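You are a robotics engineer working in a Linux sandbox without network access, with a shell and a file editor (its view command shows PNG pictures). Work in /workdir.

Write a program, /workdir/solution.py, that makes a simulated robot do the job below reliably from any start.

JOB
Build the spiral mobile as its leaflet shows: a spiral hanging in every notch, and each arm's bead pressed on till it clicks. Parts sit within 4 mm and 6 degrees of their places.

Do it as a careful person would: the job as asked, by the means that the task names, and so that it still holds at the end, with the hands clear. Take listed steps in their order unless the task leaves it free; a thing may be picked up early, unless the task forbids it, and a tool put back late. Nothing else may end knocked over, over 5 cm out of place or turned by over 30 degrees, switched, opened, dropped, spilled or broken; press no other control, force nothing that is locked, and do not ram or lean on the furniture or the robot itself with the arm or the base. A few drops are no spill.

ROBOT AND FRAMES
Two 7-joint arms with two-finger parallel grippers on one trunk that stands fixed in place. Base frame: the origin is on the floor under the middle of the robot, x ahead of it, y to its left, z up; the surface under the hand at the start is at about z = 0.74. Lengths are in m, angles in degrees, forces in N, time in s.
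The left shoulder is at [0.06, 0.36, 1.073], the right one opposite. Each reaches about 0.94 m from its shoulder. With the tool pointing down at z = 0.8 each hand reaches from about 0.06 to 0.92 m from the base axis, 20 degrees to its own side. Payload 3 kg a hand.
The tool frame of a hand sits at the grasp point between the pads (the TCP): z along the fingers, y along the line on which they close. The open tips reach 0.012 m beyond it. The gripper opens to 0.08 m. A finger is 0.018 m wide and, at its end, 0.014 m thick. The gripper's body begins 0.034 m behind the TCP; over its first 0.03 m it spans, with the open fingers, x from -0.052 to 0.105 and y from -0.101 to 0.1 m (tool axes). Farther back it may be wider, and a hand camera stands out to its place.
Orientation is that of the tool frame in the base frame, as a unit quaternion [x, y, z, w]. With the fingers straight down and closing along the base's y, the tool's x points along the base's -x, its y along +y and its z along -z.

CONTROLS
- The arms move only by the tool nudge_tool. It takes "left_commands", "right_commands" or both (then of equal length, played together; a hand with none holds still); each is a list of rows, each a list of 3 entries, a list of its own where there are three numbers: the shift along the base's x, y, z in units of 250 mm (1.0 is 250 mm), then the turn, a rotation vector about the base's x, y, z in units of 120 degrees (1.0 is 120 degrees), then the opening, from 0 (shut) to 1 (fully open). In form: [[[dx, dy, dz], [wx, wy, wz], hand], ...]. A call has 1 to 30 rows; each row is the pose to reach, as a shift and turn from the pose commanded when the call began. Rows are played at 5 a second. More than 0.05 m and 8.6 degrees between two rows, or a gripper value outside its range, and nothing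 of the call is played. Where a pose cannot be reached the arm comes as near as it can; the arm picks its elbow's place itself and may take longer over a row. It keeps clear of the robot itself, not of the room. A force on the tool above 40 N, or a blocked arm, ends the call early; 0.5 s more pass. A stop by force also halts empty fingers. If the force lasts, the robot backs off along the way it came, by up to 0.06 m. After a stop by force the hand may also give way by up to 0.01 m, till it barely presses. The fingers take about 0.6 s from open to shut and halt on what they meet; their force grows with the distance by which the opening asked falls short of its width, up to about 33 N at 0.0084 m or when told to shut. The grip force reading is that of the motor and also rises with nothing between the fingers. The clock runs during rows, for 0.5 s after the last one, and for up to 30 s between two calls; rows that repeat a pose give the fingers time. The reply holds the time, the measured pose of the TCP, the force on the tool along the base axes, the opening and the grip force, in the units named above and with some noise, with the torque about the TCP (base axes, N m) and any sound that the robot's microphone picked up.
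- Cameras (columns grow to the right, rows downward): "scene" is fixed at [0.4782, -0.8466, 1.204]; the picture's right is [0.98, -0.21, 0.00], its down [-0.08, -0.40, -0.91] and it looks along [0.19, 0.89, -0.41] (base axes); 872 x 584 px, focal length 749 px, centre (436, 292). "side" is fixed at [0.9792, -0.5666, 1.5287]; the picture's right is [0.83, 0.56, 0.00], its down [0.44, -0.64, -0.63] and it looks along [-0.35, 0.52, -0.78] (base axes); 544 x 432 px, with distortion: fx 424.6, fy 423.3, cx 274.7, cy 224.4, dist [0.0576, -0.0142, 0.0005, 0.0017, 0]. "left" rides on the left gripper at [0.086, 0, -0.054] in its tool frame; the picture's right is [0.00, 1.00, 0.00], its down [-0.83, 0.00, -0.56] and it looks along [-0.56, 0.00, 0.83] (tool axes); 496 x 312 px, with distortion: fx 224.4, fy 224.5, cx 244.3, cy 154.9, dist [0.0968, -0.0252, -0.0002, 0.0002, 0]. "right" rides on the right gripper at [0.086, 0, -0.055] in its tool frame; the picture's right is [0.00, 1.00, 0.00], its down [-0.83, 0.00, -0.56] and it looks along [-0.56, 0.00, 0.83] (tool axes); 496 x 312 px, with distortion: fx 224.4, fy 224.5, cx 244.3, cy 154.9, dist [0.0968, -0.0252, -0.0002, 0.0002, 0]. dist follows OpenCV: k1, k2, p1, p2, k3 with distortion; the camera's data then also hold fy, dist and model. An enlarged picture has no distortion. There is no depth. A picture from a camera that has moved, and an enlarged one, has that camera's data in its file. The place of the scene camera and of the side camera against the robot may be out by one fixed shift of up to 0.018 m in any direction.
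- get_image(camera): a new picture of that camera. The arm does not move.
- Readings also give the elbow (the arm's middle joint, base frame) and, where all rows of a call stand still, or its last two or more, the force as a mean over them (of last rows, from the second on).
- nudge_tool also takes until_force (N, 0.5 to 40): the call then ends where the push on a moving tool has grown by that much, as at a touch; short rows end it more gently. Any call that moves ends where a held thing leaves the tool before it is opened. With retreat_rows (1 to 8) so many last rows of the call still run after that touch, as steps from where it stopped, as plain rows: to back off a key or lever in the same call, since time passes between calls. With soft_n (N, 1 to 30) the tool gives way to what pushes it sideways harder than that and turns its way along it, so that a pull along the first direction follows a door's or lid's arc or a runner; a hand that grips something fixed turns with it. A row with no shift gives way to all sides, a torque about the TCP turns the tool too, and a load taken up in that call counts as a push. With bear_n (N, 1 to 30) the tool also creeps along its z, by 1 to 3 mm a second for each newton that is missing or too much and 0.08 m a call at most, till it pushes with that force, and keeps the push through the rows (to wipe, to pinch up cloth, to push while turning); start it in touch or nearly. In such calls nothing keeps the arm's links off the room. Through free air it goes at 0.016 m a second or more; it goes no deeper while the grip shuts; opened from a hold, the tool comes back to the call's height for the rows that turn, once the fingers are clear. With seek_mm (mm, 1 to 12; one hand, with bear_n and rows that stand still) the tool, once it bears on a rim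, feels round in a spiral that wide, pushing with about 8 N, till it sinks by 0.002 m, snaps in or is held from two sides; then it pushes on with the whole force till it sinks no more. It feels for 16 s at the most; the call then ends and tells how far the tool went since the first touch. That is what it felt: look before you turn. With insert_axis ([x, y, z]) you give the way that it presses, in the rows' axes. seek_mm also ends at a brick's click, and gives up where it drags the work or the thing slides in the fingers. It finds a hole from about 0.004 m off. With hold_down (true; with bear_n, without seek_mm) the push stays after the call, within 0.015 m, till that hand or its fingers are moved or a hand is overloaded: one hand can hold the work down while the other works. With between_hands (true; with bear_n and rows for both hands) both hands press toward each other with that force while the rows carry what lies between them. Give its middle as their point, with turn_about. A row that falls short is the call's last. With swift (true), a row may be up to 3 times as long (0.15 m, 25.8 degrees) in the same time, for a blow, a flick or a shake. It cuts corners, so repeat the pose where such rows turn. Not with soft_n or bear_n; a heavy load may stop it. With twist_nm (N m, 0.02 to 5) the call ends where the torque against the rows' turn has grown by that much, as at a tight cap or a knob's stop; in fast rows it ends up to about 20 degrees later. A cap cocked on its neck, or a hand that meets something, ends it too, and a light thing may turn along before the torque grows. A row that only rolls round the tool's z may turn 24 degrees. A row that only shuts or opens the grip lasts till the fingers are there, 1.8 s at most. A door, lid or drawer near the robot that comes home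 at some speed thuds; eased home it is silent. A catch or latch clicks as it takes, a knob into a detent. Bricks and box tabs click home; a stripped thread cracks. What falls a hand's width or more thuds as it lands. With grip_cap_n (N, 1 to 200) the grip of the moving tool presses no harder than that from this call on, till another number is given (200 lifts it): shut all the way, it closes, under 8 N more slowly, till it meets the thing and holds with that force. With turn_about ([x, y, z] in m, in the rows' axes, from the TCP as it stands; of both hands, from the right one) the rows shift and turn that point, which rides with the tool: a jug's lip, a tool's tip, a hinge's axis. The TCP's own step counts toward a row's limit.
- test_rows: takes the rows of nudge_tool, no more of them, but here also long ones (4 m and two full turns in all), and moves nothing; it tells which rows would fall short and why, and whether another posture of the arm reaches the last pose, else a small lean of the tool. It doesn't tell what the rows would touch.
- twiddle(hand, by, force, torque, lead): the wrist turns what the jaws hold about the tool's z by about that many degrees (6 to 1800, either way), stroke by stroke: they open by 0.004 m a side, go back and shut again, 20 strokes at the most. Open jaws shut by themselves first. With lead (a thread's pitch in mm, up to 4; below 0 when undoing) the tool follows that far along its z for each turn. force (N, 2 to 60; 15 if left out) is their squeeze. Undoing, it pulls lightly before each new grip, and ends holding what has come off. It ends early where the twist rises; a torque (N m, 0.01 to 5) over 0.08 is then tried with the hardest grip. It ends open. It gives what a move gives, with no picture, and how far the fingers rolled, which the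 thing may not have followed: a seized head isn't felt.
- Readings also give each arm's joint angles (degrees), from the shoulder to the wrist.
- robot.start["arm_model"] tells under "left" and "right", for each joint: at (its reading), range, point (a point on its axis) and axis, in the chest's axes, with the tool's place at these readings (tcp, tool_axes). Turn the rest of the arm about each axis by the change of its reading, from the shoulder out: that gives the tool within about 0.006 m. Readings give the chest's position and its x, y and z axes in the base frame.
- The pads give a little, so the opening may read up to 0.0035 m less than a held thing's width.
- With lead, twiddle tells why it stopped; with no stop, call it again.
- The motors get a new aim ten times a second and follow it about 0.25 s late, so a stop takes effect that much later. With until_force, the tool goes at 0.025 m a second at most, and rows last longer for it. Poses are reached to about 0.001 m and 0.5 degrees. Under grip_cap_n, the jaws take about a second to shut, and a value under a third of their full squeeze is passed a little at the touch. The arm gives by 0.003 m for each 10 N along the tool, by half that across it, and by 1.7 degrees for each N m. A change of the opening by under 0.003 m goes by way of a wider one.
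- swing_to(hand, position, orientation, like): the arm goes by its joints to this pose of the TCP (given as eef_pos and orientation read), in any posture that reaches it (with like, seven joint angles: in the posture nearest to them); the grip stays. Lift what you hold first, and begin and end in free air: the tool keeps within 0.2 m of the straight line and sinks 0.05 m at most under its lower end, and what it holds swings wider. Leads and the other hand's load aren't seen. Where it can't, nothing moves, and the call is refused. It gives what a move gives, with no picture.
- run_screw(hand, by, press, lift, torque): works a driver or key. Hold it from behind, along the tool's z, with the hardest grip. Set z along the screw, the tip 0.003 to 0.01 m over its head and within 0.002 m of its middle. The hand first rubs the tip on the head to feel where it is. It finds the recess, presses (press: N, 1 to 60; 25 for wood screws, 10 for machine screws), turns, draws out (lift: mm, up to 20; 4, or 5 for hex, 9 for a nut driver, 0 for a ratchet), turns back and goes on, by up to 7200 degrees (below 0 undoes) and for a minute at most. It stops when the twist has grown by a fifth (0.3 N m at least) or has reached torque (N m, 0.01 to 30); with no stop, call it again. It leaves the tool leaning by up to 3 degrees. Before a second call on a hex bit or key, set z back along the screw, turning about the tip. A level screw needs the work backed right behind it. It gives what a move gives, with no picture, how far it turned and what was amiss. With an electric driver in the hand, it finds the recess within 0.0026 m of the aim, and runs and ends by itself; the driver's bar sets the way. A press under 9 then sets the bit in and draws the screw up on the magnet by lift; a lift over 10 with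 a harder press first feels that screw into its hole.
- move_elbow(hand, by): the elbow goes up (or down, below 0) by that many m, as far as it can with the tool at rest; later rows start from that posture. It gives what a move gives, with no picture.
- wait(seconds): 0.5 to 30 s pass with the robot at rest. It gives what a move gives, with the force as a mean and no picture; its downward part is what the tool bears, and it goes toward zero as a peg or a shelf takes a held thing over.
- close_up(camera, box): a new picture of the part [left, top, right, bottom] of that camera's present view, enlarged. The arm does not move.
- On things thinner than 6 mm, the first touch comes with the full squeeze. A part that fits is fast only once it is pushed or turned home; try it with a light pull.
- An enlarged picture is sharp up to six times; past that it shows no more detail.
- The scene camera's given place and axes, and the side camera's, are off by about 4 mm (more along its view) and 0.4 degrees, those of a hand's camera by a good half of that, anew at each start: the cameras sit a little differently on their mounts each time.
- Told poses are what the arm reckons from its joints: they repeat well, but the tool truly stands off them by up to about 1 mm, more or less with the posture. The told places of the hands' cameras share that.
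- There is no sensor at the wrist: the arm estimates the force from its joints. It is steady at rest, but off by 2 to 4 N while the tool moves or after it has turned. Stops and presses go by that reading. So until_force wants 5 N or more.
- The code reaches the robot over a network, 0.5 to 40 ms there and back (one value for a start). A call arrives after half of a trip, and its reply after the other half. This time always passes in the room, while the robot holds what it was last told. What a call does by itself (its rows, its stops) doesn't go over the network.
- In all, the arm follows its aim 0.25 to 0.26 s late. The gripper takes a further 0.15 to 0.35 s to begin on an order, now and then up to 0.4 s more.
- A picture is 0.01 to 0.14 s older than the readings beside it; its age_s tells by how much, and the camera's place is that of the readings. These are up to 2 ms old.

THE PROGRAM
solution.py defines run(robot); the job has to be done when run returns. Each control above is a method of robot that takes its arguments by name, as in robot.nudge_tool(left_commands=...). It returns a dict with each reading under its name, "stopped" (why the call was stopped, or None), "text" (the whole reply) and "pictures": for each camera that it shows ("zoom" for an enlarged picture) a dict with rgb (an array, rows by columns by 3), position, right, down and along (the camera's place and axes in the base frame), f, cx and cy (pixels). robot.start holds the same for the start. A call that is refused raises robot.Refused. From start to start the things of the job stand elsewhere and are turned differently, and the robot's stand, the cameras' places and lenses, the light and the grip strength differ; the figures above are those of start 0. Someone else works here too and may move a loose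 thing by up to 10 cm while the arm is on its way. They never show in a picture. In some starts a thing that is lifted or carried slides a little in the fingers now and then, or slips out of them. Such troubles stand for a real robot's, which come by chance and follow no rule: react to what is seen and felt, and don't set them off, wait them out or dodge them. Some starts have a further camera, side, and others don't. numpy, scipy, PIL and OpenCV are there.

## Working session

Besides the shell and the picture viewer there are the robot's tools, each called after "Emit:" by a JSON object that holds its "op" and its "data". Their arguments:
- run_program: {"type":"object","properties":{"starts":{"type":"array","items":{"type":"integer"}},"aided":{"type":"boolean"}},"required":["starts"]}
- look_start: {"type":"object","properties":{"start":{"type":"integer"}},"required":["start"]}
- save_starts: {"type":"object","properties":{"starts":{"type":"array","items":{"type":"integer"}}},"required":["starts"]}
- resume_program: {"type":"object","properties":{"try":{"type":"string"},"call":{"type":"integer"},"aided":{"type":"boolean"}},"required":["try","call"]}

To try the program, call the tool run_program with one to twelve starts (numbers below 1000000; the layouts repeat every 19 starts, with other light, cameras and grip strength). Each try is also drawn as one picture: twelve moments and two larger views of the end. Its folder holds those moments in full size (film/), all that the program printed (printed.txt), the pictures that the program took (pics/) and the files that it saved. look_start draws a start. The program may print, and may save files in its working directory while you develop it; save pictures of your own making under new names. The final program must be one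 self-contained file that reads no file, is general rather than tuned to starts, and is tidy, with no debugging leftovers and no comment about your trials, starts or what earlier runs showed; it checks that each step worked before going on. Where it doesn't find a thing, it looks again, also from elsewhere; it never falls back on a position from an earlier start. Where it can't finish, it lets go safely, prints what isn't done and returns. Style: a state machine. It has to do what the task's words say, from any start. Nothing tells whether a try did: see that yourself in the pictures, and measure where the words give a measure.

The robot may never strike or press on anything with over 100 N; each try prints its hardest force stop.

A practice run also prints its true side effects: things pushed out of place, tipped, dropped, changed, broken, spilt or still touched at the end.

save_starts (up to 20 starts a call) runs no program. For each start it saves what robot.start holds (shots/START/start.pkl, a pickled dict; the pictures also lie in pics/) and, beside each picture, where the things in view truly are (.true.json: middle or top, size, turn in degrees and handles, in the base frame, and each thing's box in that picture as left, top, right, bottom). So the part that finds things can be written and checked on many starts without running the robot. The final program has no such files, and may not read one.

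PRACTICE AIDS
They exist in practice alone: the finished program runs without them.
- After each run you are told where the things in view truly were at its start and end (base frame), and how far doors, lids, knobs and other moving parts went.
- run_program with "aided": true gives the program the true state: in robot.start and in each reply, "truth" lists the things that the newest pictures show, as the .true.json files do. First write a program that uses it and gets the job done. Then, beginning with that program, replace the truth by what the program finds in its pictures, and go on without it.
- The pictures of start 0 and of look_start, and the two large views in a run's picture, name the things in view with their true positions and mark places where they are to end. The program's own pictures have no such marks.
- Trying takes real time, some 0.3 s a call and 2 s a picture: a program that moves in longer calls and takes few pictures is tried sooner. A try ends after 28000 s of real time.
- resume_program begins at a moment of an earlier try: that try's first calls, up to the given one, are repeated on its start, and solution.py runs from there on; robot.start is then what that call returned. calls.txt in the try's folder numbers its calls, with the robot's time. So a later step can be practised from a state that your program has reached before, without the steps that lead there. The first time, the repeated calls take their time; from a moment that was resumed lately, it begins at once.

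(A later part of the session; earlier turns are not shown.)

```bash
cd /workdir; cat src/h_work.py
```

```text
# ---------------------------------------------------------------- skills that the steps share

# Where a hand looks over the table from: x, y to its own side, z, and the tool's lean.
REST = (0.46, 0.47, 1.10, 0, -10)
OUTLOOKS = [(0.50, 0.33, 1.10, 0, -10), (0.68, 0.30, 1.06, 0, -5), (0.66, 0.04, 1.07, 0, 0), (0.50, 0.04, 1.09, 0, -10),
            (0.48, 0.20, 1.04, 0, -25), (0.74, 0.22, 1.04, 0, -12), (0.62, 0.46, 1.04, 0, -15), (0.72, 0.42, 1.03, 0, 0),
            (0.66, 0.14, 1.08, -70, -5), (0.56, -0.06, 1.08, 0, -15), (0.44, 0.42, 1.06, 0, -25)]
# How far (m, degrees) a part may be off where it was seen: lying, in its own axes; held, in the tool's axes.
LYING_PLAY = {"post": ((0, 0.002, 0.002), (1.5, 0, 0)), "hub": ((0.002, 0.002, 0), (0, 0, 3)),
              "arm": ((0.002, 0.0015, 0), (0, 0, 1)), "spiral": ((0.002, 0.002, 0.0005), (6, 3, 0)),
              "bead": ((0.002, 0.002, 0), 0)}
HELD_PLAY = {"post": ((0.005, 0.0007, 0.005), (1, 4, 1)), "hub": ((0.003, 0.0007, 0.003), (1, 4, 1)),
             "arm": ((0.003, 0.0005, 0.0015), (0, 4, 1.5)), "spiral": ((0.003, 0.001, 0.002), (10, 5, 3)),
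             "bead": ((0.0004, 0.0005, 0.002), 0)}
SLID_PLAY = ((0.007, 0.0007, 0.007), (4, 10, 4)), ((0.0007, 0.0007, 0.006), 0)
SQUEEZE = {"spiral": (20,), "bead": (6, 200)}
HUB_GRIP = 0.026


def extent(thing):
    """Points that span the outline by which a part is measured."""
    return thing.pose(thing.outline(np.array([0.3, 0.4, 0.5]))[:, :3])


def anyhow(held):
    return True


def as_held(thing, tool):
    """A lying part in the frame of the tool that takes it: a post foot first, a bead turned like the tool."""
    pose = thing.pose
    if thing.kind == "bead":
        pose = flat(pose.p, tool.yaw)
    if thing.kind == "post" and pose.R[:, 2] @ tool.R[:, 2] > 0:
        pose = pose * Pose(R=turn(X * 180))
    pose = tool.inverse() * pose
    return thing.at(pose.shifted(-Y * pose.p[1]))


def sits_firmly(held):
    """Whether a held part still has its bulk between the pads."""
    body = body_of([held])
    return held.kind in ("hub", "spiral") or np.min(np.linalg.norm(body[:, :3] - Z * 0.003, axis=1)) < 0.0075


class Workshop:
    def __init__(self, robot):
        link = Link(robot)
        self.left, self.right = self.hands = [Hand(link, name) for name in HANDS]
        self.world, self.place, self.blocked, self.at_hub = World(), None, [], False

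    @property
    def mobile(self):
        return self.world.mobile

    @property
    def site(self):
        """Where the mobile stands, or is to stand."""
        return self.mobile.foot.p if self.mobile.post else self.place

    def other(self, hand):
        return self.left if hand is self.right else self.right

    def travel(self, hand, goal, posture=None):
        if hand is self.right:
            self.release_hub()
        posture = hand.chain.posture(goal) if posture is None else posture
        if posture is None:
            raise Trouble(f"the {hand.name} hand doesn't reach there")
        hand.travel(goal, posture, np.vstack([self.world.obstacles(), self.other(hand).body()]), self.world.hazard)

    def visit(self, hand, outlook):
        x, y, z, azimuth, tilt = outlook
        goal = Pose([x, y * SIDE[hand.name], z], lean(azimuth * SIDE[hand.name], tilt))
        if norm(goal.p - hand.pose.p) > 0.01:
            self.travel(hand, goal)

    def park(self, hand):
        """Takes a hand out of the other's way. One that holds something stays over the table if it can."""
        if hand.held and self.mobile.post:
            places = corners(np.arange(0.46, 0.72, 0.04), SIDE[hand.name] * np.arange(0.1, 0.46, 0.04), (TABLE + 0.2,))
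            places = places[self.world.floor.inland(places) > 0.06]
            for place in [hand.pose.p, *sorted(places, key=lambda place: norm(place - hand.pose.p))]:
                goal = Pose(place, hand.pose.R)
                q = hand.chain.solve(goal, hand.read("joint angles"))
                if q is None or np.min((hand.chain.body(q, OPEN)[:, 1] - self.site[1]) * SIDE[hand.name]) < 0.2:
                    continue
                if norm(place - hand.pose.p) < 0.001:
                    return
                if hand.clearance(q, self.world.obstacles()) > 0.02:
                    return self.travel(hand, goal, q)
        self.visit(hand, REST)
        hand.resting = hand.body()

    @contextmanager
    def leaving(self, hand, way_out, opening=None):
        """However the work in a tight place ends, the hand backs out, with its fingers open if they are empty."""
        try:
            yield
        finally:
            if opening and not hand.held:
                hand.grip(opening)
            hand.go(way_out, pace=0.012)

    def look(self, hand, points=None, margin=0.006):
        """A view that knows what the other hand and a held part cover."""
        view = hand.look(points, margin)
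        view.screens = np.vstack([self.other(hand).body(), body_of([hand.load] if hand.held else []) + [0, 0, 0, 0.001]])
        return view

    def observe(self, hand, mapping=False):
        return self.world.take_in(self.look(hand), mapping)

    def find(self, name):
        """The loose parts of that name, looked for from one outlook after the other if none is known."""
        for outlook in OUTLOOKS:
            for hand in self.hands:
                if self.world.named(name):
                    return self.world.named(name)
                self.park(self.other(hand))
                self.visit(hand, outlook)
                self.observe(hand)
        raise Trouble(f"no {name} is to be seen")

    def grasp_for(self, hand, thing, for_use, accept=anyhow, mobile=None):
        obstacles = np.vstack([self.world.obstacles(thing, mobile), self.other(hand).resting + [0, 0, 0, FREE]])

        def fresh(tool):
            return all(norm(tool.p - old.p) > 0.004 or norm(turn_of(tool.R @ old.R.T)) > 4 for old in self.blocked)
        return best_grasp(hand.chain, thing, for_use, obstacles, lambda tool: fresh(tool) and accept(as_held(thing, tool)))

    def close_in(self, hand, thing, for_use, accept):
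        """Hovers over a part, following it if it has been moved. Gives the part as measured there, and its grasp."""
        for _ in range(4):
            grasp = self.grasp_for(hand, thing, for_use, accept)
            if grasp is None:
                raise Trouble(f"the {thing.name} can't be taken as it lies")
            self.travel(hand, grasp.tool.shifted(Z * HOVER), grasp.posture)
            seen = [other for other in self.observe(hand) if other.name == thing.name]
            nearest = min(seen, key=lambda other: norm(other.middle - thing.middle), default=None)
            moved = nearest is None or norm(nearest.middle - thing.middle) > 0.015
            guess = thing if moved else nearest
            pose, support = guess.fitted(*LYING_PLAY[thing.kind], [self.look(hand, extent(guess))])
            self.world.forget(guess)
            if support > (0.45 if not moved else 0.8 if nearest else 0.6):
                thing = guess.at(pose)
                self.world.things.append(thing)
                tool, _ = min(grasps(thing, for_use), key=lambda way: norm(way[0].p - grasp.tool.p) * 1000
                              + norm(turn_of(way[0].R @ grasp.tool.R.T)))
                final = check_grasp(hand.chain, tool, (grasp.opening,), self.world.obstacles(thing), 0.0005, hand.read("joint angles"))
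                if final and norm(turn_of(tool.R @ grasp.tool.R.T)) < 15:
                    return thing, final
            elif moved and nearest:
                thing = min(self.world.named(thing.name), key=lambda other: norm(other.middle - nearest.middle))
            else:
                break
        raise Trouble(f"the {thing.name} isn't where it was seen")

    def take(self, hand, thing, for_use, accept=anyhow):
        self.park(self.other(hand))
        hand.grip(OPEN)
        thing, grasp = self.close_in(hand, thing, for_use, accept)
        hand.grip(grasp.opening)
        hand.go(grasp.tool.shifted(Z * 0.06))
        with self.leaving(hand, grasp.tool.shifted(Z * 0.05), grasp.opening):
            if hand.go(grasp.tool, touch=10) and hand.pose.p[2] > grasp.tool.p[2] + 0.003:
                self.blocked = self.blocked[-1:] + [grasp.tool]
                raise Trouble(f"the fingers met something above the {thing.name}")
            held = as_held(thing, hand.pose)
            for force in SQUEEZE.get(thing.kind, (200,)):
                hand.grip(0, force)
            least, most = GRIPPED[thing.kind]
            if not least < hand.read("opening") < most:
                raise Trouble(f"the fingers missed the {thing.name}")
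            self.world.forget(thing)
            hand.held, hand.taken_from = held, thing.at(hand.pose * held.pose)

    def inspect(self, hand):
        """Measures how the held part sits in the fingers; one that has slid too far is put back, to be taken anew."""
        load = hand.load
        view = hand.look(extent(load), 0.012)
        pose, support = load.fitted(*HELD_PLAY[load.kind], [view], hand.pose)
        if support < 0.7:
            slid, slid_support = load.fitted(*SLID_PLAY[load.kind == "bead"], [view], hand.pose)
            if slid_support > support + 0.1:
                pose, support = slid, slid_support
        if support > 0.45:
            hand.held = load.at(hand.pose.inverse() * pose)
        if support <= 0.45 or not sits_firmly(hand.held):
            self.put_back(hand)
            raise Trouble(f"the {load.name} didn't sit right in the fingers")

    def user_of(self, thing):
        return self.left if thing.kind in ("spiral", "bead") else self.right

    def usable(self, thing, accept=anyhow):
        """Whether the hand that builds a part in will be able to take it where it lies, when its turn comes."""
        hand = self.user_of(thing)
        if norm((thing.middle - hand.chain.shoulder)[:2]) > 0.8:
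            return False
        grasp = self.grasp_for(hand, thing, True, accept, self.mobile.when_due(thing.kind, self.site, 0))
        return bool(grasp) and grasp.gap > 0.006

    def movable(self, thing, accept=anyhow):
        """Whether the mobile will let any hand at a part, when its turn comes."""
        for yaw, hand in product((0, 45), self.hands):
            obstacles = self.world.standing(self.mobile.when_due(thing.kind, self.site, yaw))
            grasp = best_grasp(hand.chain, thing, False, obstacles)
            if grasp and grasp.gap > 0.006:
                return True
        return False

    def way_to_lay(self, hand, held, lying, suits, accept=anyhow, first=()):
        """The nearest free spot to where a part lay that suits and where the hand can lay it, with the hand's grasp."""
        others = np.vstack([self.world.obstacles(lying), self.other(hand).resting + [0, 0, 0, FREE]])
        tried = []
        for spot in [*first, *self.world.spots(lying, self.site)]:
            if any(norm(spot.pose.p - old.pose.p) + norm(spot.middle - old.middle) < 0.05 + len(tried) / 2000 for old in tried):
                continue
            tried.append(spot)
            for spin in (0, 45, -45, 90, -90, 135, -135, 180) if held.kind == "bead" else (0,):
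                tool = spot.pose * flat((0, 0, 0), spin) * held.pose.inverse()
                tool.p[2] = max(tool.p[2], lowest(tool.R))
                grasp = check_grasp(hand.chain, tool, (GRIPPED[held.kind][1] + 0.014,), others,
                                    0.002 if spot in first else 0.006)
                if grasp:
                    if suits(spot, accept):
                        return spot, grasp
                    break
        return None

    def lay_down(self, hand, way):
        if way is None:
            raise Trouble(f"there is no room to lay the {hand.held.name} down")
        spot, grasp = way
        self.park(self.other(hand))
        self.travel(hand, grasp.tool.shifted(Z * HOVER), grasp.posture)
        with self.leaving(hand, grasp.tool.shifted(Z * HOVER)):
            if hand.go(grasp.tool, touch=7) and hand.pose.p[2] > grasp.tool.p[2] + 0.012:
                raise Trouble(f"something lies where the {spot.name} was to go")
            hand.grip(grasp.opening)
            self.world.things.append(spot)

    def put_back(self, hand):
        self.lay_down(hand, self.way_to_lay(hand, hand.held, hand.taken_from, self.movable, first=[hand.taken_from]))

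    def best_take(self, hands, things, for_use, accept, yaws):
        """The hand and the part with most room, at the first of the hub's yaws (None: as it is) that leaves enough."""
        best, best_gap = None, -1
        for yaw, hand, thing in product(yaws, hands, things):
            yaw = None if yaw is None or abs(wrap(yaw - self.mobile.hub.yaw)) < 8 else yaw
            grasp = self.grasp_for(hand, thing, for_use, accept, None if yaw is None else self.mobile.turned(yaw))
            if grasp and grasp.gap > best_gap + 0.002:
                best, best_gap = (hand, thing, yaw, grasp), grasp.gap
            if best_gap > 0.005:
                break
        return best

    def relay(self, thing, accept=anyhow):
        """Lays a part to where it can be built in from, or else merely out of the mobile's way."""
        yaws = [None] + ([self.mobile.hub.yaw + aside for aside in (45, -22, 22)] if self.mobile.arms else [])
        hands = sorted(self.hands, key=lambda hand: norm(thing.middle - hand.chain.shoulder))
        for suits, hand in product((self.usable, self.movable), hands):
            way = not hand.held and self.best_take([hand], [thing], False, anyhow, yaws)
            if way and (suits == self.usable or not self.mobile.post):
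                _, _, yaw, grasp = way
                held = as_held(thing, grasp.tool)
                if self.way_to_lay(hand, held, thing.at(grasp.tool * held.pose), suits, accept):
                    if yaw is not None:
                        self.turn_to(yaw)
                    self.take(hand, thing, False)
                    way = self.way_to_lay(hand, hand.held, hand.taken_from, suits, accept)
                    return self.lay_down(hand, way) if way else self.put_back(hand)
        raise Trouble(f"the {thing.name} can't be moved")

    def fetch(self, hand, name, yaws=(), accept=anyhow):
        """Has the hand hold a part of that name, with the hub at the first of these yaws that leaves room to take it."""
        if hand.held and hand.held.name != name:
            self.put_back(hand)
        for attempt in range(3):
            if hand.held:
                return
            things = sorted(self.find(name), key=lambda thing: norm(thing.middle - self.mobile.foot.p) + (thing.merit < 0.4))
            way = self.best_take([hand], things, True, accept, [*yaws[:1], None, *yaws[1:]])
            if way is None:
                self.relay(things[attempt % len(things)], accept)
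                continue
            _, thing, yaw, _ = way
            if yaw is not None:
                self.turn_to(yaw)
            self.take(hand, thing, True, accept)
        if not hand.held:
            raise Trouble(f"the {name} can't be taken")

    def fit_hub(self, views, shift, angle):
        mobile = self.mobile
        empty = [k for k in range(4) if k not in mobile.arms]
        hidden = body_of([part for part in mobile.parts() if part.kind in ("arm", "spiral", "bead")])
        hub, support = fit_pose(lambda eye: hub_outline(eye, empty), mobile.hub, shift, angle, views, hidden)
        return hub if support > 0.5 else None

    def view_hub(self, hand):
        """Measures the hub from where the hand is, and looks for it if it has been moved."""
        mobile = self.mobile
        for _ in range(2):
            hub = self.fit_hub([self.look(hand, mobile.hub(SIGNS * HUB / 2), 0.016)], (0.005, 0.005, 0.0004), (2, 2, 4))
            if hub:
                if norm((hub.p - mobile.foot.p)[:2]) > 0.012:
                    mobile.foot = flat([*hub.p[:2], mobile.foot.p[2]])
                return mobile.settle(hub)
            for hub in find_hubs(Classes(self.look(hand)), mobile.seat_of_hub().p[2]):
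                if norm(hub.pose.p - mobile.hub.p) < 0.15:
                    mobile.foot = flat([*hub.pose.p[:2], mobile.foot.p[2]])
                    mobile.settle(flat(hub.pose.p, mobile.hub.yaw + wrap(hub.pose.yaw - mobile.hub.yaw, 90)))
        raise Trouble("the hub isn't where it was seen")

    def grip_hub(self, spin=0.0, quarters=range(4)):
        """The right hand grips the hub from above, so that it can then turn by spin, and stands the post upright."""
        hand, mobile = self.right, self.mobile
        self.park(self.left)
        hand.grip(OPEN)

        def grip_pose(quarter, further=0.0):
            return Pose(mobile.hub(Z * HUB_GRIP), lean(mobile.hub.yaw + 90 * quarter + further))

        ways = []
        for quarter in quarters:
            path = [grip_pose(quarter, further) for further in np.linspace(0, spin * 1.1, 4)]
            q = hand.chain.posture(path[0].shifted(Z * 0.08), *path)
            if q is not None:
                ways.append((abs(q[6] - spin / 2 + 45), quarter, q))
        if not ways:
            raise Trouble("the hub is out of reach")
        _, quarter, q = min(ways, key=lambda way: way[0])
        self.travel(hand, grip_pose(quarter).shifted(Z * 0.08), q)
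        self.view_hub(hand)
        hand.grip(0.07)
        hand.go(grip_pose(quarter).shifted(Z * 0.025))
        self.at_hub = True
        touched = hand.go(grip_pose(quarter), touch=8)
        if not touched:
            hand.grip(0)
        if touched or not GRIPPED["hub"][0] < hand.read("opening") < GRIPPED["hub"][1]:
            self.release_hub()
            raise Trouble("the fingers missed the hub")
        if norm((mobile.foot.p - hand.pose.p)[:2]) > 0.001:
            hand.step((mobile.foot.p - hand.pose.p) * [1, 1, 0], pace=0.002)
        mobile.settle(mobile.turned(mobile.hub.yaw).hub)

    def release_hub(self):
        if self.at_hub:
            self.right.grip(0.068)
            self.right.step(Z * 0.08, pace=0.012)
            self.at_hub = False
            self.right.grip(OPEN)

    def turn_to(self, yaw, tolerance=8.0):
        """Turns the whole mobile till the hub has this yaw, leaving the play of the post in its middle."""
        hand, mobile = self.right, self.mobile
        for _ in range(4):
            wanted = wrap(yaw - mobile.hub.yaw)
            if abs(wanted) < tolerance:
                return
            self.grip_hub(wanted if abs(wanted) < 110 else wanted / 2)
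            start, spin = hand.pose.yaw, wrap(yaw - mobile.hub.yaw) if abs(wanted) < 110 else wanted / 2
            try:
                hand.step(np.zeros(3), Z * (spin + 6 * np.sign(spin)))
                hand.step(np.zeros(3), Z * wrap(start + spin - hand.pose.yaw))
            finally:
                mobile.settle(mobile.turned(mobile.hub.yaw + wrap(hand.pose.yaw - start)).hub)
                self.release_hub()
            self.view_hub(hand)
        raise Trouble("the mobile doesn't turn")
```

```bash
cd /workdir; cat src/i_steps.py
```

```text
# ---------------------------------------------------------------- the leaflet's steps

class State(Enum):
    SURVEY = "finding the parts"
    CLEAR = "making room for the mobile"
    POST = "the post in the foot"
    HUB = "the hub on the post"
    ARMS = "the arms in the hub"
    INNER = "the inner spirals"
    OUTER = "the outer spirals"
    BEADS = "the beads"
    FINISH = "standing the mobile upright"
    DONE = "done"


# The arms in the order in which they come round in each step, so that the purple one ends in front.
ROUNDS = {State.ARMS: (0, 3, 2, 1), State.INNER: (0, 3, 2, 1), State.OUTER: (1, 0, 3, 2), State.BEADS: (2, 1, 0, 3)}
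MISSES = np.array([[0, 0], [0, 1], [0, -1], [1, 0], [-1, 0], [0, 2], [0, -2]])


def station_yaws(k):
    """The hub's yaw with arm k pointing at the robot, and after it others that leave more room at the sides."""
    return [180 - 90 * k + aside for aside in (0, -45, 45, -25, 25, -65, 65)]


class Builder(Workshop):
    def __init__(self, robot):
        super().__init__(robot)
        self.upright, self.misses = False, Counter()

    def open_work(self):
        """For each state, what is left of it."""
        mobile = self.mobile
        if self.place is None:
            return {State.SURVEY: [None]}
        done = {State.ARMS: mobile.arms, State.BEADS: mobile.beads,
                State.INNER: {k for k, notch in mobile.spirals if notch == "inner"},
                State.OUTER: {k for k, notch in mobile.spirals if notch == "outer"}}
        work = {State.CLEAR: [] if mobile.post or self.right.held else self.in_the_way(),
                State.POST: [None] * (mobile.post is None), State.HUB: [None] * (mobile.hub is None),
                **{state: [k for k in order if k not in done[state]] for state, order in ROUNDS.items()},
                State.FINISH: [None] * (not self.upright)}
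        return {state: left for state, left in work.items() if left}

    def in_the_way(self):
        return [thing for thing in self.world.things if thing.kind != "post"
                and (in_the_way(thing, self.mobile.foot.p, self.place) or not self.movable(thing))]

    def survey(self, _):
        world, uncalibrated = self.world, list(self.hands)
        for hand in self.hands:
            self.visit(hand, OUTLOOKS[0])
            hand.white = hand.white * table_colour(hand.look()) / 128
        for outlooks in (OUTLOOKS[:4], OUTLOOKS[4:7], OUTLOOKS[7:]):
            for hand in self.hands:
                self.park(self.other(hand))
                for outlook in outlooks:
                    self.visit(hand, outlook)
                    if hand in uncalibrated and hand.calibrate():
                        uncalibrated.remove(hand)
                    self.observe(hand, mapping=True)
            if world.foot() and world.leaflet and all(len(world.named(name)) >= count for name, count in PARTS.items()):
                break
        self.park(self.right)
        if world.foot() is None:
            raise Trouble("the foot is not to be seen")
        self.plan()

    def plan(self):
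        world = self.world
        world.mobile = Mobile(world.foot())
        world.floor.finish(world.things, world.mobile.foot, world.leaflet)
        self.place = choose_place(self.right.chain, world.floor, world.things, world.mobile.foot, world.leaflet)

    def clear(self, thing):
        self.relay(thing)

    def look_down_on(self, point, far):
        """Brings the right hand's camera over a point, as straight above it as the arm can."""
        hand = self.right
        self.park(self.left)
        bearing = azimuth_of(point - hand.chain.shoulder)
        for aside, tilt in product((0, -20, 20), (34, 22, 10)):
            R = lean(bearing + aside, tilt, True)
            goal = Pose(point - R @ hand.camera(Z * far), R)
            q = hand.chain.posture(goal)
            if q is not None and hand.clearance(q, self.world.obstacles()) > 0.02:
                return self.travel(hand, goal, q)
        raise Trouble("the right hand can't look down there")

    def view_socket(self):
        hand, mobile = self.right, self.mobile
        hand.grip(OPEN)
        for _ in range(3):
            self.look_down_on(mobile.foot.p, 0.19)
            view = self.look(hand, mobile.foot.p, 0.025)
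            foot, support = fit_pose(socket_outline, mobile.foot, (0.002, 0.002, 0), (0, 0, 6), [view])
            if support > 0.8:
                mobile.foot = foot
                return
            for foot in find_feet(Classes(self.look(hand))):
                mobile.foot = foot.pose
        raise Trouble("the foot isn't where it was seen")

    def view_post(self):
        """Finds the standing post, and with it the foot."""
        hand, mobile = self.right, self.mobile
        hand.grip(OPEN)
        for aside in ((-0.08, 0, 0), (0, -0.08, 0), (0, 0.08, 0)):
            self.look_down_on(mobile.foot.p + aside, 0.36)
            near = [post for post in find_standing_posts(Classes(self.look(hand))) if norm(post.pose.p - mobile.post.p) < 0.15]
            if near:
                return mobile.stand(max(near, key=lambda post: post.merit).pose)
        mobile.post = None
        raise Trouble("the post doesn't stand in the foot")

    def way_in(self, post):
        """The best way round to seat the held post and then draw the foot to its place by a low grip."""
        chain, mobile, world, ways = self.right.chain, self.mobile, self.world, []
        obstacles = np.vstack([body_of([thing for thing in world.things + [world.leaflet] if thing and thing.kind != "post"]), TRUNK])
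        drawn = np.linspace(np.zeros(3), self.place - mobile.foot.p, 6)
        for quarter in range(4):
            seat = mobile.seat_of_post() * flat((0, 0, 0), 90 * quarter)
            tool = seat * post.pose.inverse()
            for height in TABLE + np.arange(0.08, 0.13, 0.005):
                path = [tool] + [Pose([*tool.p[:2], height] + shift, tool.R) for shift in drawn]
                path.append(path[-1].shifted(-tool.R[:, 2] * 0.06))
                if min(hand_gap(pose, 0.045, obstacles) for pose in path) > 0.008:
                    q = chain.posture(tool.shifted(Z * 0.06), *path)
                    if q is not None and links_gap(chain.links(q)[1], obstacles) > 0.05:
                        ways.append((min(chain.margin(q), 25) - 1000 * max(height, TABLE + 0.095), seat, q, height))
                    break
        return max(ways, key=lambda way: way[0])[1:] if ways else None

    def lower_home(self, hand, tool, depth, slack):
        """Lowers the held part by its joint's depth to this pose of the tool, feeling for the way in if it must."""
        hand.go(tool.shifted(Z * (depth + 0.004 + slack)))
        hand.step(-Z * (depth + 0.008 + 2 * slack), pace=0.003, touch=8)
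        if hand.pose.p[2] > tool.p[2] + 0.003:
            hand.seek(-Z, 12, 4)
        if abs(hand.pose.p[2] - tool.p[2]) > slack:
            raise Trouble(f"the {hand.held.name} doesn't go home")

    def set_post(self, _):
        hand, mobile = self.right, self.mobile
        if not hand.held:
            self.view_socket()
        self.fetch(hand, "post", accept=self.way_in)
        way = self.way_in(hand.held)
        if way is None:
            raise Trouble("the hand can't bring the post to the socket")
        seat, q, height = way
        self.travel(hand, (seat * hand.held.pose.inverse()).shifted(Z * 0.06), q)
        self.inspect(hand)
        try:
            self.lower_home(hand, seat * hand.held.pose.inverse(), SOCKET_DEPTH, 0.01)
        except Trouble:
            hand.step(Z * 0.05, pace=0.01)
            raise
        hand.grip(0.035)
        mobile.post = mobile.seat_of_post()
        try:
            self.draw_foot(hand, height)
        finally:
            hand.grip(0.045)
            hand.step(-hand.pose.R[:, 2] * 0.06, pace=0.012)

    def draw_foot(self, hand, height):
        """Grips the seated post low down, so that the foot doesn't tip, and draws it to the mobile's place."""
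        mobile = self.mobile
        way = self.place - mobile.foot.p
        if norm(way) > 0.005:
            hand.go(Pose([*hand.pose.p[:2], height], hand.pose.R), touch=8)
            hand.grip(0)
            start = hand.pose.p
            hand.step(way + unit(way) * 0.005, pace=0.005)
            hand.step(-unit(way) * 0.005, pace=0.002)
            mobile.stand(mobile.post.shifted((hand.pose.p - start) * [1, 1, 0]))

    def set_hub(self, _):
        hand, mobile = self.right, self.mobile
        if not hand.held:
            self.view_post()
        self.fetch(hand, "hub")
        ways = []
        for quarter in range(4):
            tool = mobile.seat_of_hub() * flat((0, 0, 0), 90 * quarter) * hand.held.pose.inverse()
            q = hand.chain.posture(tool.shifted(Z * 0.06), tool.shifted(Z * 0.05 - heading(tool.yaw) * 0.05), tool)
            if q is not None:
                ways.append((abs(q[6]), tool, q))
        if not ways:
            raise Trouble("the hand can't bring the hub to the post")
        _, tool, q = min(ways, key=lambda way: way[0])
        self.travel(hand, tool.shifted(Z * 0.06), q)
        self.inspect(hand)
        views = []
        for side in (1, -1):
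            hand.go(tool.shifted(Z * 0.05 - heading(tool.yaw) * 0.045 + heading(tool.yaw + 90) * side * 0.03))
            views.append(self.look(hand, mobile.post(SIGNS * POST / 2), 0.015))
        post, support = fit_pose(standing_post_outline, mobile.post, (0.004, 0.004, 0.0006), (2, 2, 5), views, None, mobile.foot)
        if support < 0.5:
            raise Trouble("the post isn't where it was seen")
        mobile.stand(post)
        seat = flat(mobile.seat_of_hub().p, hand.load.pose.yaw + wrap(post.yaw - hand.load.pose.yaw, 90))
        tool = seat * hand.held.pose.inverse()
        with self.leaving(hand, tool.shifted(Z * 0.08)):
            self.lower_home(hand, tool, HUB_DEPTH, 0.004)
            hand.grip(0.072)
            mobile.hub = flat(seat.p, wrap(seat.yaw + 90, 90) - 90 - 90 * ROUNDS[State.ARMS][0])

    def watch_hub(self):
        """Brings the left hand's camera to where it sees the hub from the front, and gives the hub's pose from there."""
        hand, hub = self.left, self.mobile.hub
        R = lean(azimuth_of(hub.p - hand.chain.shoulder), 20)
        goal = Pose(hub.p - R @ hand.camera(Z * 0.36), R)
        if norm(goal.p - hand.pose.p) > 0.04:
            self.travel(hand, goal)
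        seen = self.fit_hub([self.look(hand, hub(SIGNS * HUB / 2), 0.02)], (0.006, 0.006, 0.0003), (2, 2, 2))
        if seen is None:
            raise Trouble("the hub can't be watched")
        return seen

    def fit_arm(self, k):
        hand, mobile = self.right, self.mobile
        self.fetch(hand, "arm", [facing - 90 * k for facing in (-90, -120, -60, -150, 180)])
        tool = mobile.seat_of_arm(k) * hand.held.pose.inverse()
        inward = heading(mobile.arm(k).yaw)
        above = tool.shifted(Z * 0.07 - inward * 0.02)
        q = hand.chain.posture(above, tool.shifted(-inward * 0.03), tool.shifted(inward * 0.01))
        self.travel(hand, above, q)
        self.inspect(hand)
        views = []
        for side in (1, -1):
            hand.go(above.shifted(np.cross(Z, inward) * side * 0.045))
            views.append(self.look(hand, mobile.hub(SIGNS * HUB / 2), 0.012))
        hub = self.fit_hub(views, (0.004, 0.004, 0.001), (2, 2, 3))
        if hub is None:
            raise Trouble("the hub isn't where it was seen")
        mobile.settle(hub)
        self.insert_arm(k)
        hand.grip(0.024)
        mobile.arms.add(k)
        mobile.settle(hub)
        hand.step(Z * 0.07, pace=0.012)
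        self.seat_arm(k)

    def insert_arm(self, k):
        """The post gives way too easily for a miss to be felt, so the left hand's camera watches the hub."""
        hand = self.right
        seat = self.mobile.seat_of_arm(k) * self.correction("arm")
        home, inward = seat * hand.held.pose.inverse(), seat.R[:, 0]

        def at(depth):
            return home.shifted(inward * (depth - BORE_DEPTH))

        def pushed():
            return (self.watch_hub().p - unpushed.p) @ inward

        hand.go(at(-0.009).shifted(Z * 0.01))
        hand.go(at(-0.004))
        unpushed = self.watch_hub()
        try:
            hand.go(at(0.006), pace=0.002, touch=10)
            if pushed() > 0.003:
                hand.wiggle(inward, 0.0018)
            if pushed() > 0.004 or hand.go(at(BORE_DEPTH + 0.001), pace=0.002, touch=10) or pushed() > 0.009:
                self.misses["arm"] += 1
                raise Trouble("the arm doesn't go into the hub")
        except Trouble:
            hand.go(at(-0.025), pace=0.003)
            raise

    def correction(self, kind):
        """The shift across its way in with which a part is tried; one that has worked is kept."""
        return Pose(np.r_[0, MISSES[self.misses[kind] % len(MISSES)] * 0.001])

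    def seat_arm(self, k):
        """Looks whether arm k is right in; if not, pushes it home by its pin, with the side of a finger."""
        hand, mobile = self.right, self.mobile
        stand = hand.pose.shifted(heading(mobile.arm(k).yaw + 90) * 0.04)
        for _ in range(4):
            hand.go(stand)
            self.view_hub(hand)
            arm = self.view_arm(hand, k, [stand])[0]
            inward = heading(arm.yaw)
            short = (mobile.arm(k).p - arm.p) @ inward
            if short < 0.002:
                return
            touching = Pose(arm.p - stand.R @ [-0.009, hand.aim / 2 + 0.007, 0.002], stand.R)
            above = touching.shifted(Z * 0.05 - inward * 0.008)
            hand.go(above)
            with self.leaving(hand, above):
                hand.go(touching.shifted(-inward * 0.008))
                hand.go(touching.shifted(inward * (short + 0.002)), pace=0.002, touch=8)
                hand.go(touching.shifted(-inward * 0.005), pace=0.003)

    def view_arm(self, hand, k, stands):
        """Measures arm k from these poses of the hand. Gives its pose, and the views."""
        mobile, views = self.mobile, []
        for stand in stands:
            hand.go(stand)
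            views.append(self.look(hand, mobile.arm(k)(corners((0, 0.093), (0,), (0, -0.018))), 0.014))
        parts = [part for part in mobile.parts() if part.kind in ("spiral", "bead")]
        outline = lambda eye: arm_outline(eye, ARM_LEN - BORE_DEPTH - 0.003)
        guess = mobile.arm(k)
        arm, support = fit_pose(outline, guess, (0.005, 0.004, 0.002), (0, 3, 4), views, body_of(parts), guess * Pose(X * 0.1))
        if support < 0.45:
            raise Trouble("an arm isn't where it should be")
        return arm, views

    def stands(self, k):
        """The left hand's pose before the tip of arm k, and those to the left and right that it looks from."""
        arm = self.mobile.arm(k)
        R, inward = lean(arm.yaw, 90, True), heading(arm.yaw)
        return [Pose(arm.p - inward * back + np.cross(Z, inward) * side - Z * 0.01, R)
                for back, side in ((0.065, 0), (0.045, 0.06), (0.045, -0.06))]

    def come_to_arm(self, k):
        """Brings the left hand, level, before arm k; measures what it holds, and the arm."""
        hand = self.left
        front, *sides = self.stands(k)
        self.travel(hand, front, hand.chain.posture(front, *sides, front.shifted(front.R[:, 2] * 0.14 - Z * 0.045)))
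        self.inspect(hand)
        return self.view_arm(hand, k, sides)[0]

    def ring_on(self, arm, views, notch):
        """The pose of the spiral that hangs near this notch, and how far its ring is off it; None if there is none."""
        guess = hanging(arm, NOTCH[notch])
        ring, support = fit_pose(ring_outline, guess, (0.001, 0.001, 0.005), (10, 4, 2), views,
                                 carried(arm, BODIES["arm"]), guess * Pose(X * RING_R))
        return (ring, arm.inverse()(ring(X * RING_R))[0] - NOTCH[notch]) if support > 0.4 else None

    def hang(self, k, notch, name):
        hand, mobile = self.left, self.mobile
        self.fetch(hand, name, station_yaws(k))
        self.turn_to(station_yaws(k)[0])
        self.park(self.right)
        arm = self.come_to_arm(k)
        level = Pose(R=lean(arm.yaw, 90, True))
        upright = Pose(R=hanging(arm, 0).R @ hand.held.pose.R.T)
        R = level.toward(upright, min(1, 15 / (norm(turn_of(upright.R @ level.R.T)) + 1e-6))).R

        def ring_at(along, drop=0.0):
            return Pose(arm(X * along) - Z * drop - R @ hand.held.pose.p, R)

        hand.go(ring_at(-0.035))
        hand.go(ring_at(-0.012))
        with self.leaving(hand, ring_at(-0.05, 0.004), 0.046):
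            if hand.go(ring_at(NOTCH[notch]), pace=0.008, touch=8):
                raise Trouble(f"the ring of the {name} caught on the arm")
            hand.go(ring_at(NOTCH[notch], 0.008), pace=0.002)
            hand.grip(0.046)
            mobile.spirals.add((k, notch))
        arm, views = self.view_arm(hand, k, self.stands(k)[1:])
        found = self.ring_on(arm, views, notch)
        hand.go(self.stands(k)[0])
        if found is None:
            mobile.spirals.remove((k, notch))
            raise Trouble(f"the {name} doesn't hang on its arm")

    def hang_inner(self, k):
        self.hang(k, "inner", "orange spiral")

    def hang_outer(self, k):
        self.hang(k, "outer", f"{COLOURS[k]} spiral")

    def press_bead(self, k):
        hand, mobile = self.left, self.mobile
        self.fetch(hand, f"{COLOURS[k]} bead", station_yaws(k))
        self.turn_to(station_yaws(k)[0])
        self.grip_hub(quarters=[k])
        try:
            arm = self.come_to_arm(k)
            home = bead_seat(arm.shifted(Z * 0.0005) * self.correction("bead")) * hand.held.pose.inverse()
            inward = arm.R[:, 0]
            hand.go(home.shifted(-inward * 0.03))
            hand.go(home.shifted(-inward * (PIN_LEN + 0.003)))
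            with self.leaving(hand, home.shifted(-inward * 0.06), 0.04):
                if self.click_on(k, arm, home):
                    hand.grip(0.04)
                    mobile.beads.add(k)
        finally:
            self.release_hub()
        if hand.held:
            self.misses["bead"] += 1
            self.put_back(hand)
            raise Trouble(f"the {COLOURS[k]} bead didn't click")

    def click_on(self, k, arm, home):
        """Presses the held bead on its pin. Tells whether it clicked; if not, it is left free of the pin."""
        hand, inward = self.left, arm.R[:, 0]
        clicks, bead = hand.link.clicks, hand.held

        def press(force):
            hand.go(home.shifted(inward * 0.012), pace=0.001, touch=force)
            return hand.link.clicks > clicks

        for _ in range(3):
            if press(14) or hand.wiggle(inward, 0.0008) or press(22):
                return press(12)
            hand.go(home.shifted(-inward * (PIN_LEN + 0.001)), pace=0.001)
            if (arm.p - self.view_arm(hand, k, [hand.pose])[0].p) @ inward < 0.004:
                return False
            # The pin has jammed in the bead and drawn the arm out: a new grip lets the bead come straight.
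            press(12)
            hand.grip(0.026)
            hand.grip(0)
            hand.held = bead
        return press(30)

    def finish(self, _):
        self.turn_to(station_yaws(ROUNDS[State.BEADS][-1])[0])
        self.upright = True

    def let_go(self):
        """Lays down whatever is held, and brings both hands to rest."""
        for hand in sorted(self.hands, key=lambda hand: norm(hand.pose.p - self.place) if self.place is not None else 0):
            for _ in range(3):
                try:
                    if hand.held:
                        self.put_back(hand)
                    self.park(hand)
                    break
                except Trouble as trouble:
                    print(f"While letting go: {trouble}.")

    def run(self):
        steps = {State.SURVEY: self.survey, State.CLEAR: self.clear, State.POST: self.set_post, State.HUB: self.set_hub,
                 State.ARMS: self.fit_arm, State.INNER: self.hang_inner, State.OUTER: self.hang_outer,
                 State.BEADS: self.press_bead, State.FINISH: self.finish}
        failures = 0
        while failures < 9:
            state, left = next(iter(self.open_work().items()), (State.DONE, None))
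            if state is State.DONE:
                break
            try:
                steps[state](left[0])
                failures = 0
            except Trouble as trouble:
                print(f"Trouble with {state.value}: {trouble}.")
                failures += 1
                if failures % 3 == 0:
                    self.let_go()
        self.let_go()
        undone = [state.value for state in self.open_work()]
        print("Not done: " + "; ".join(undone) + "." if undone else "The mobile is built.")


def run(robot):
    Builder(robot).run()
```

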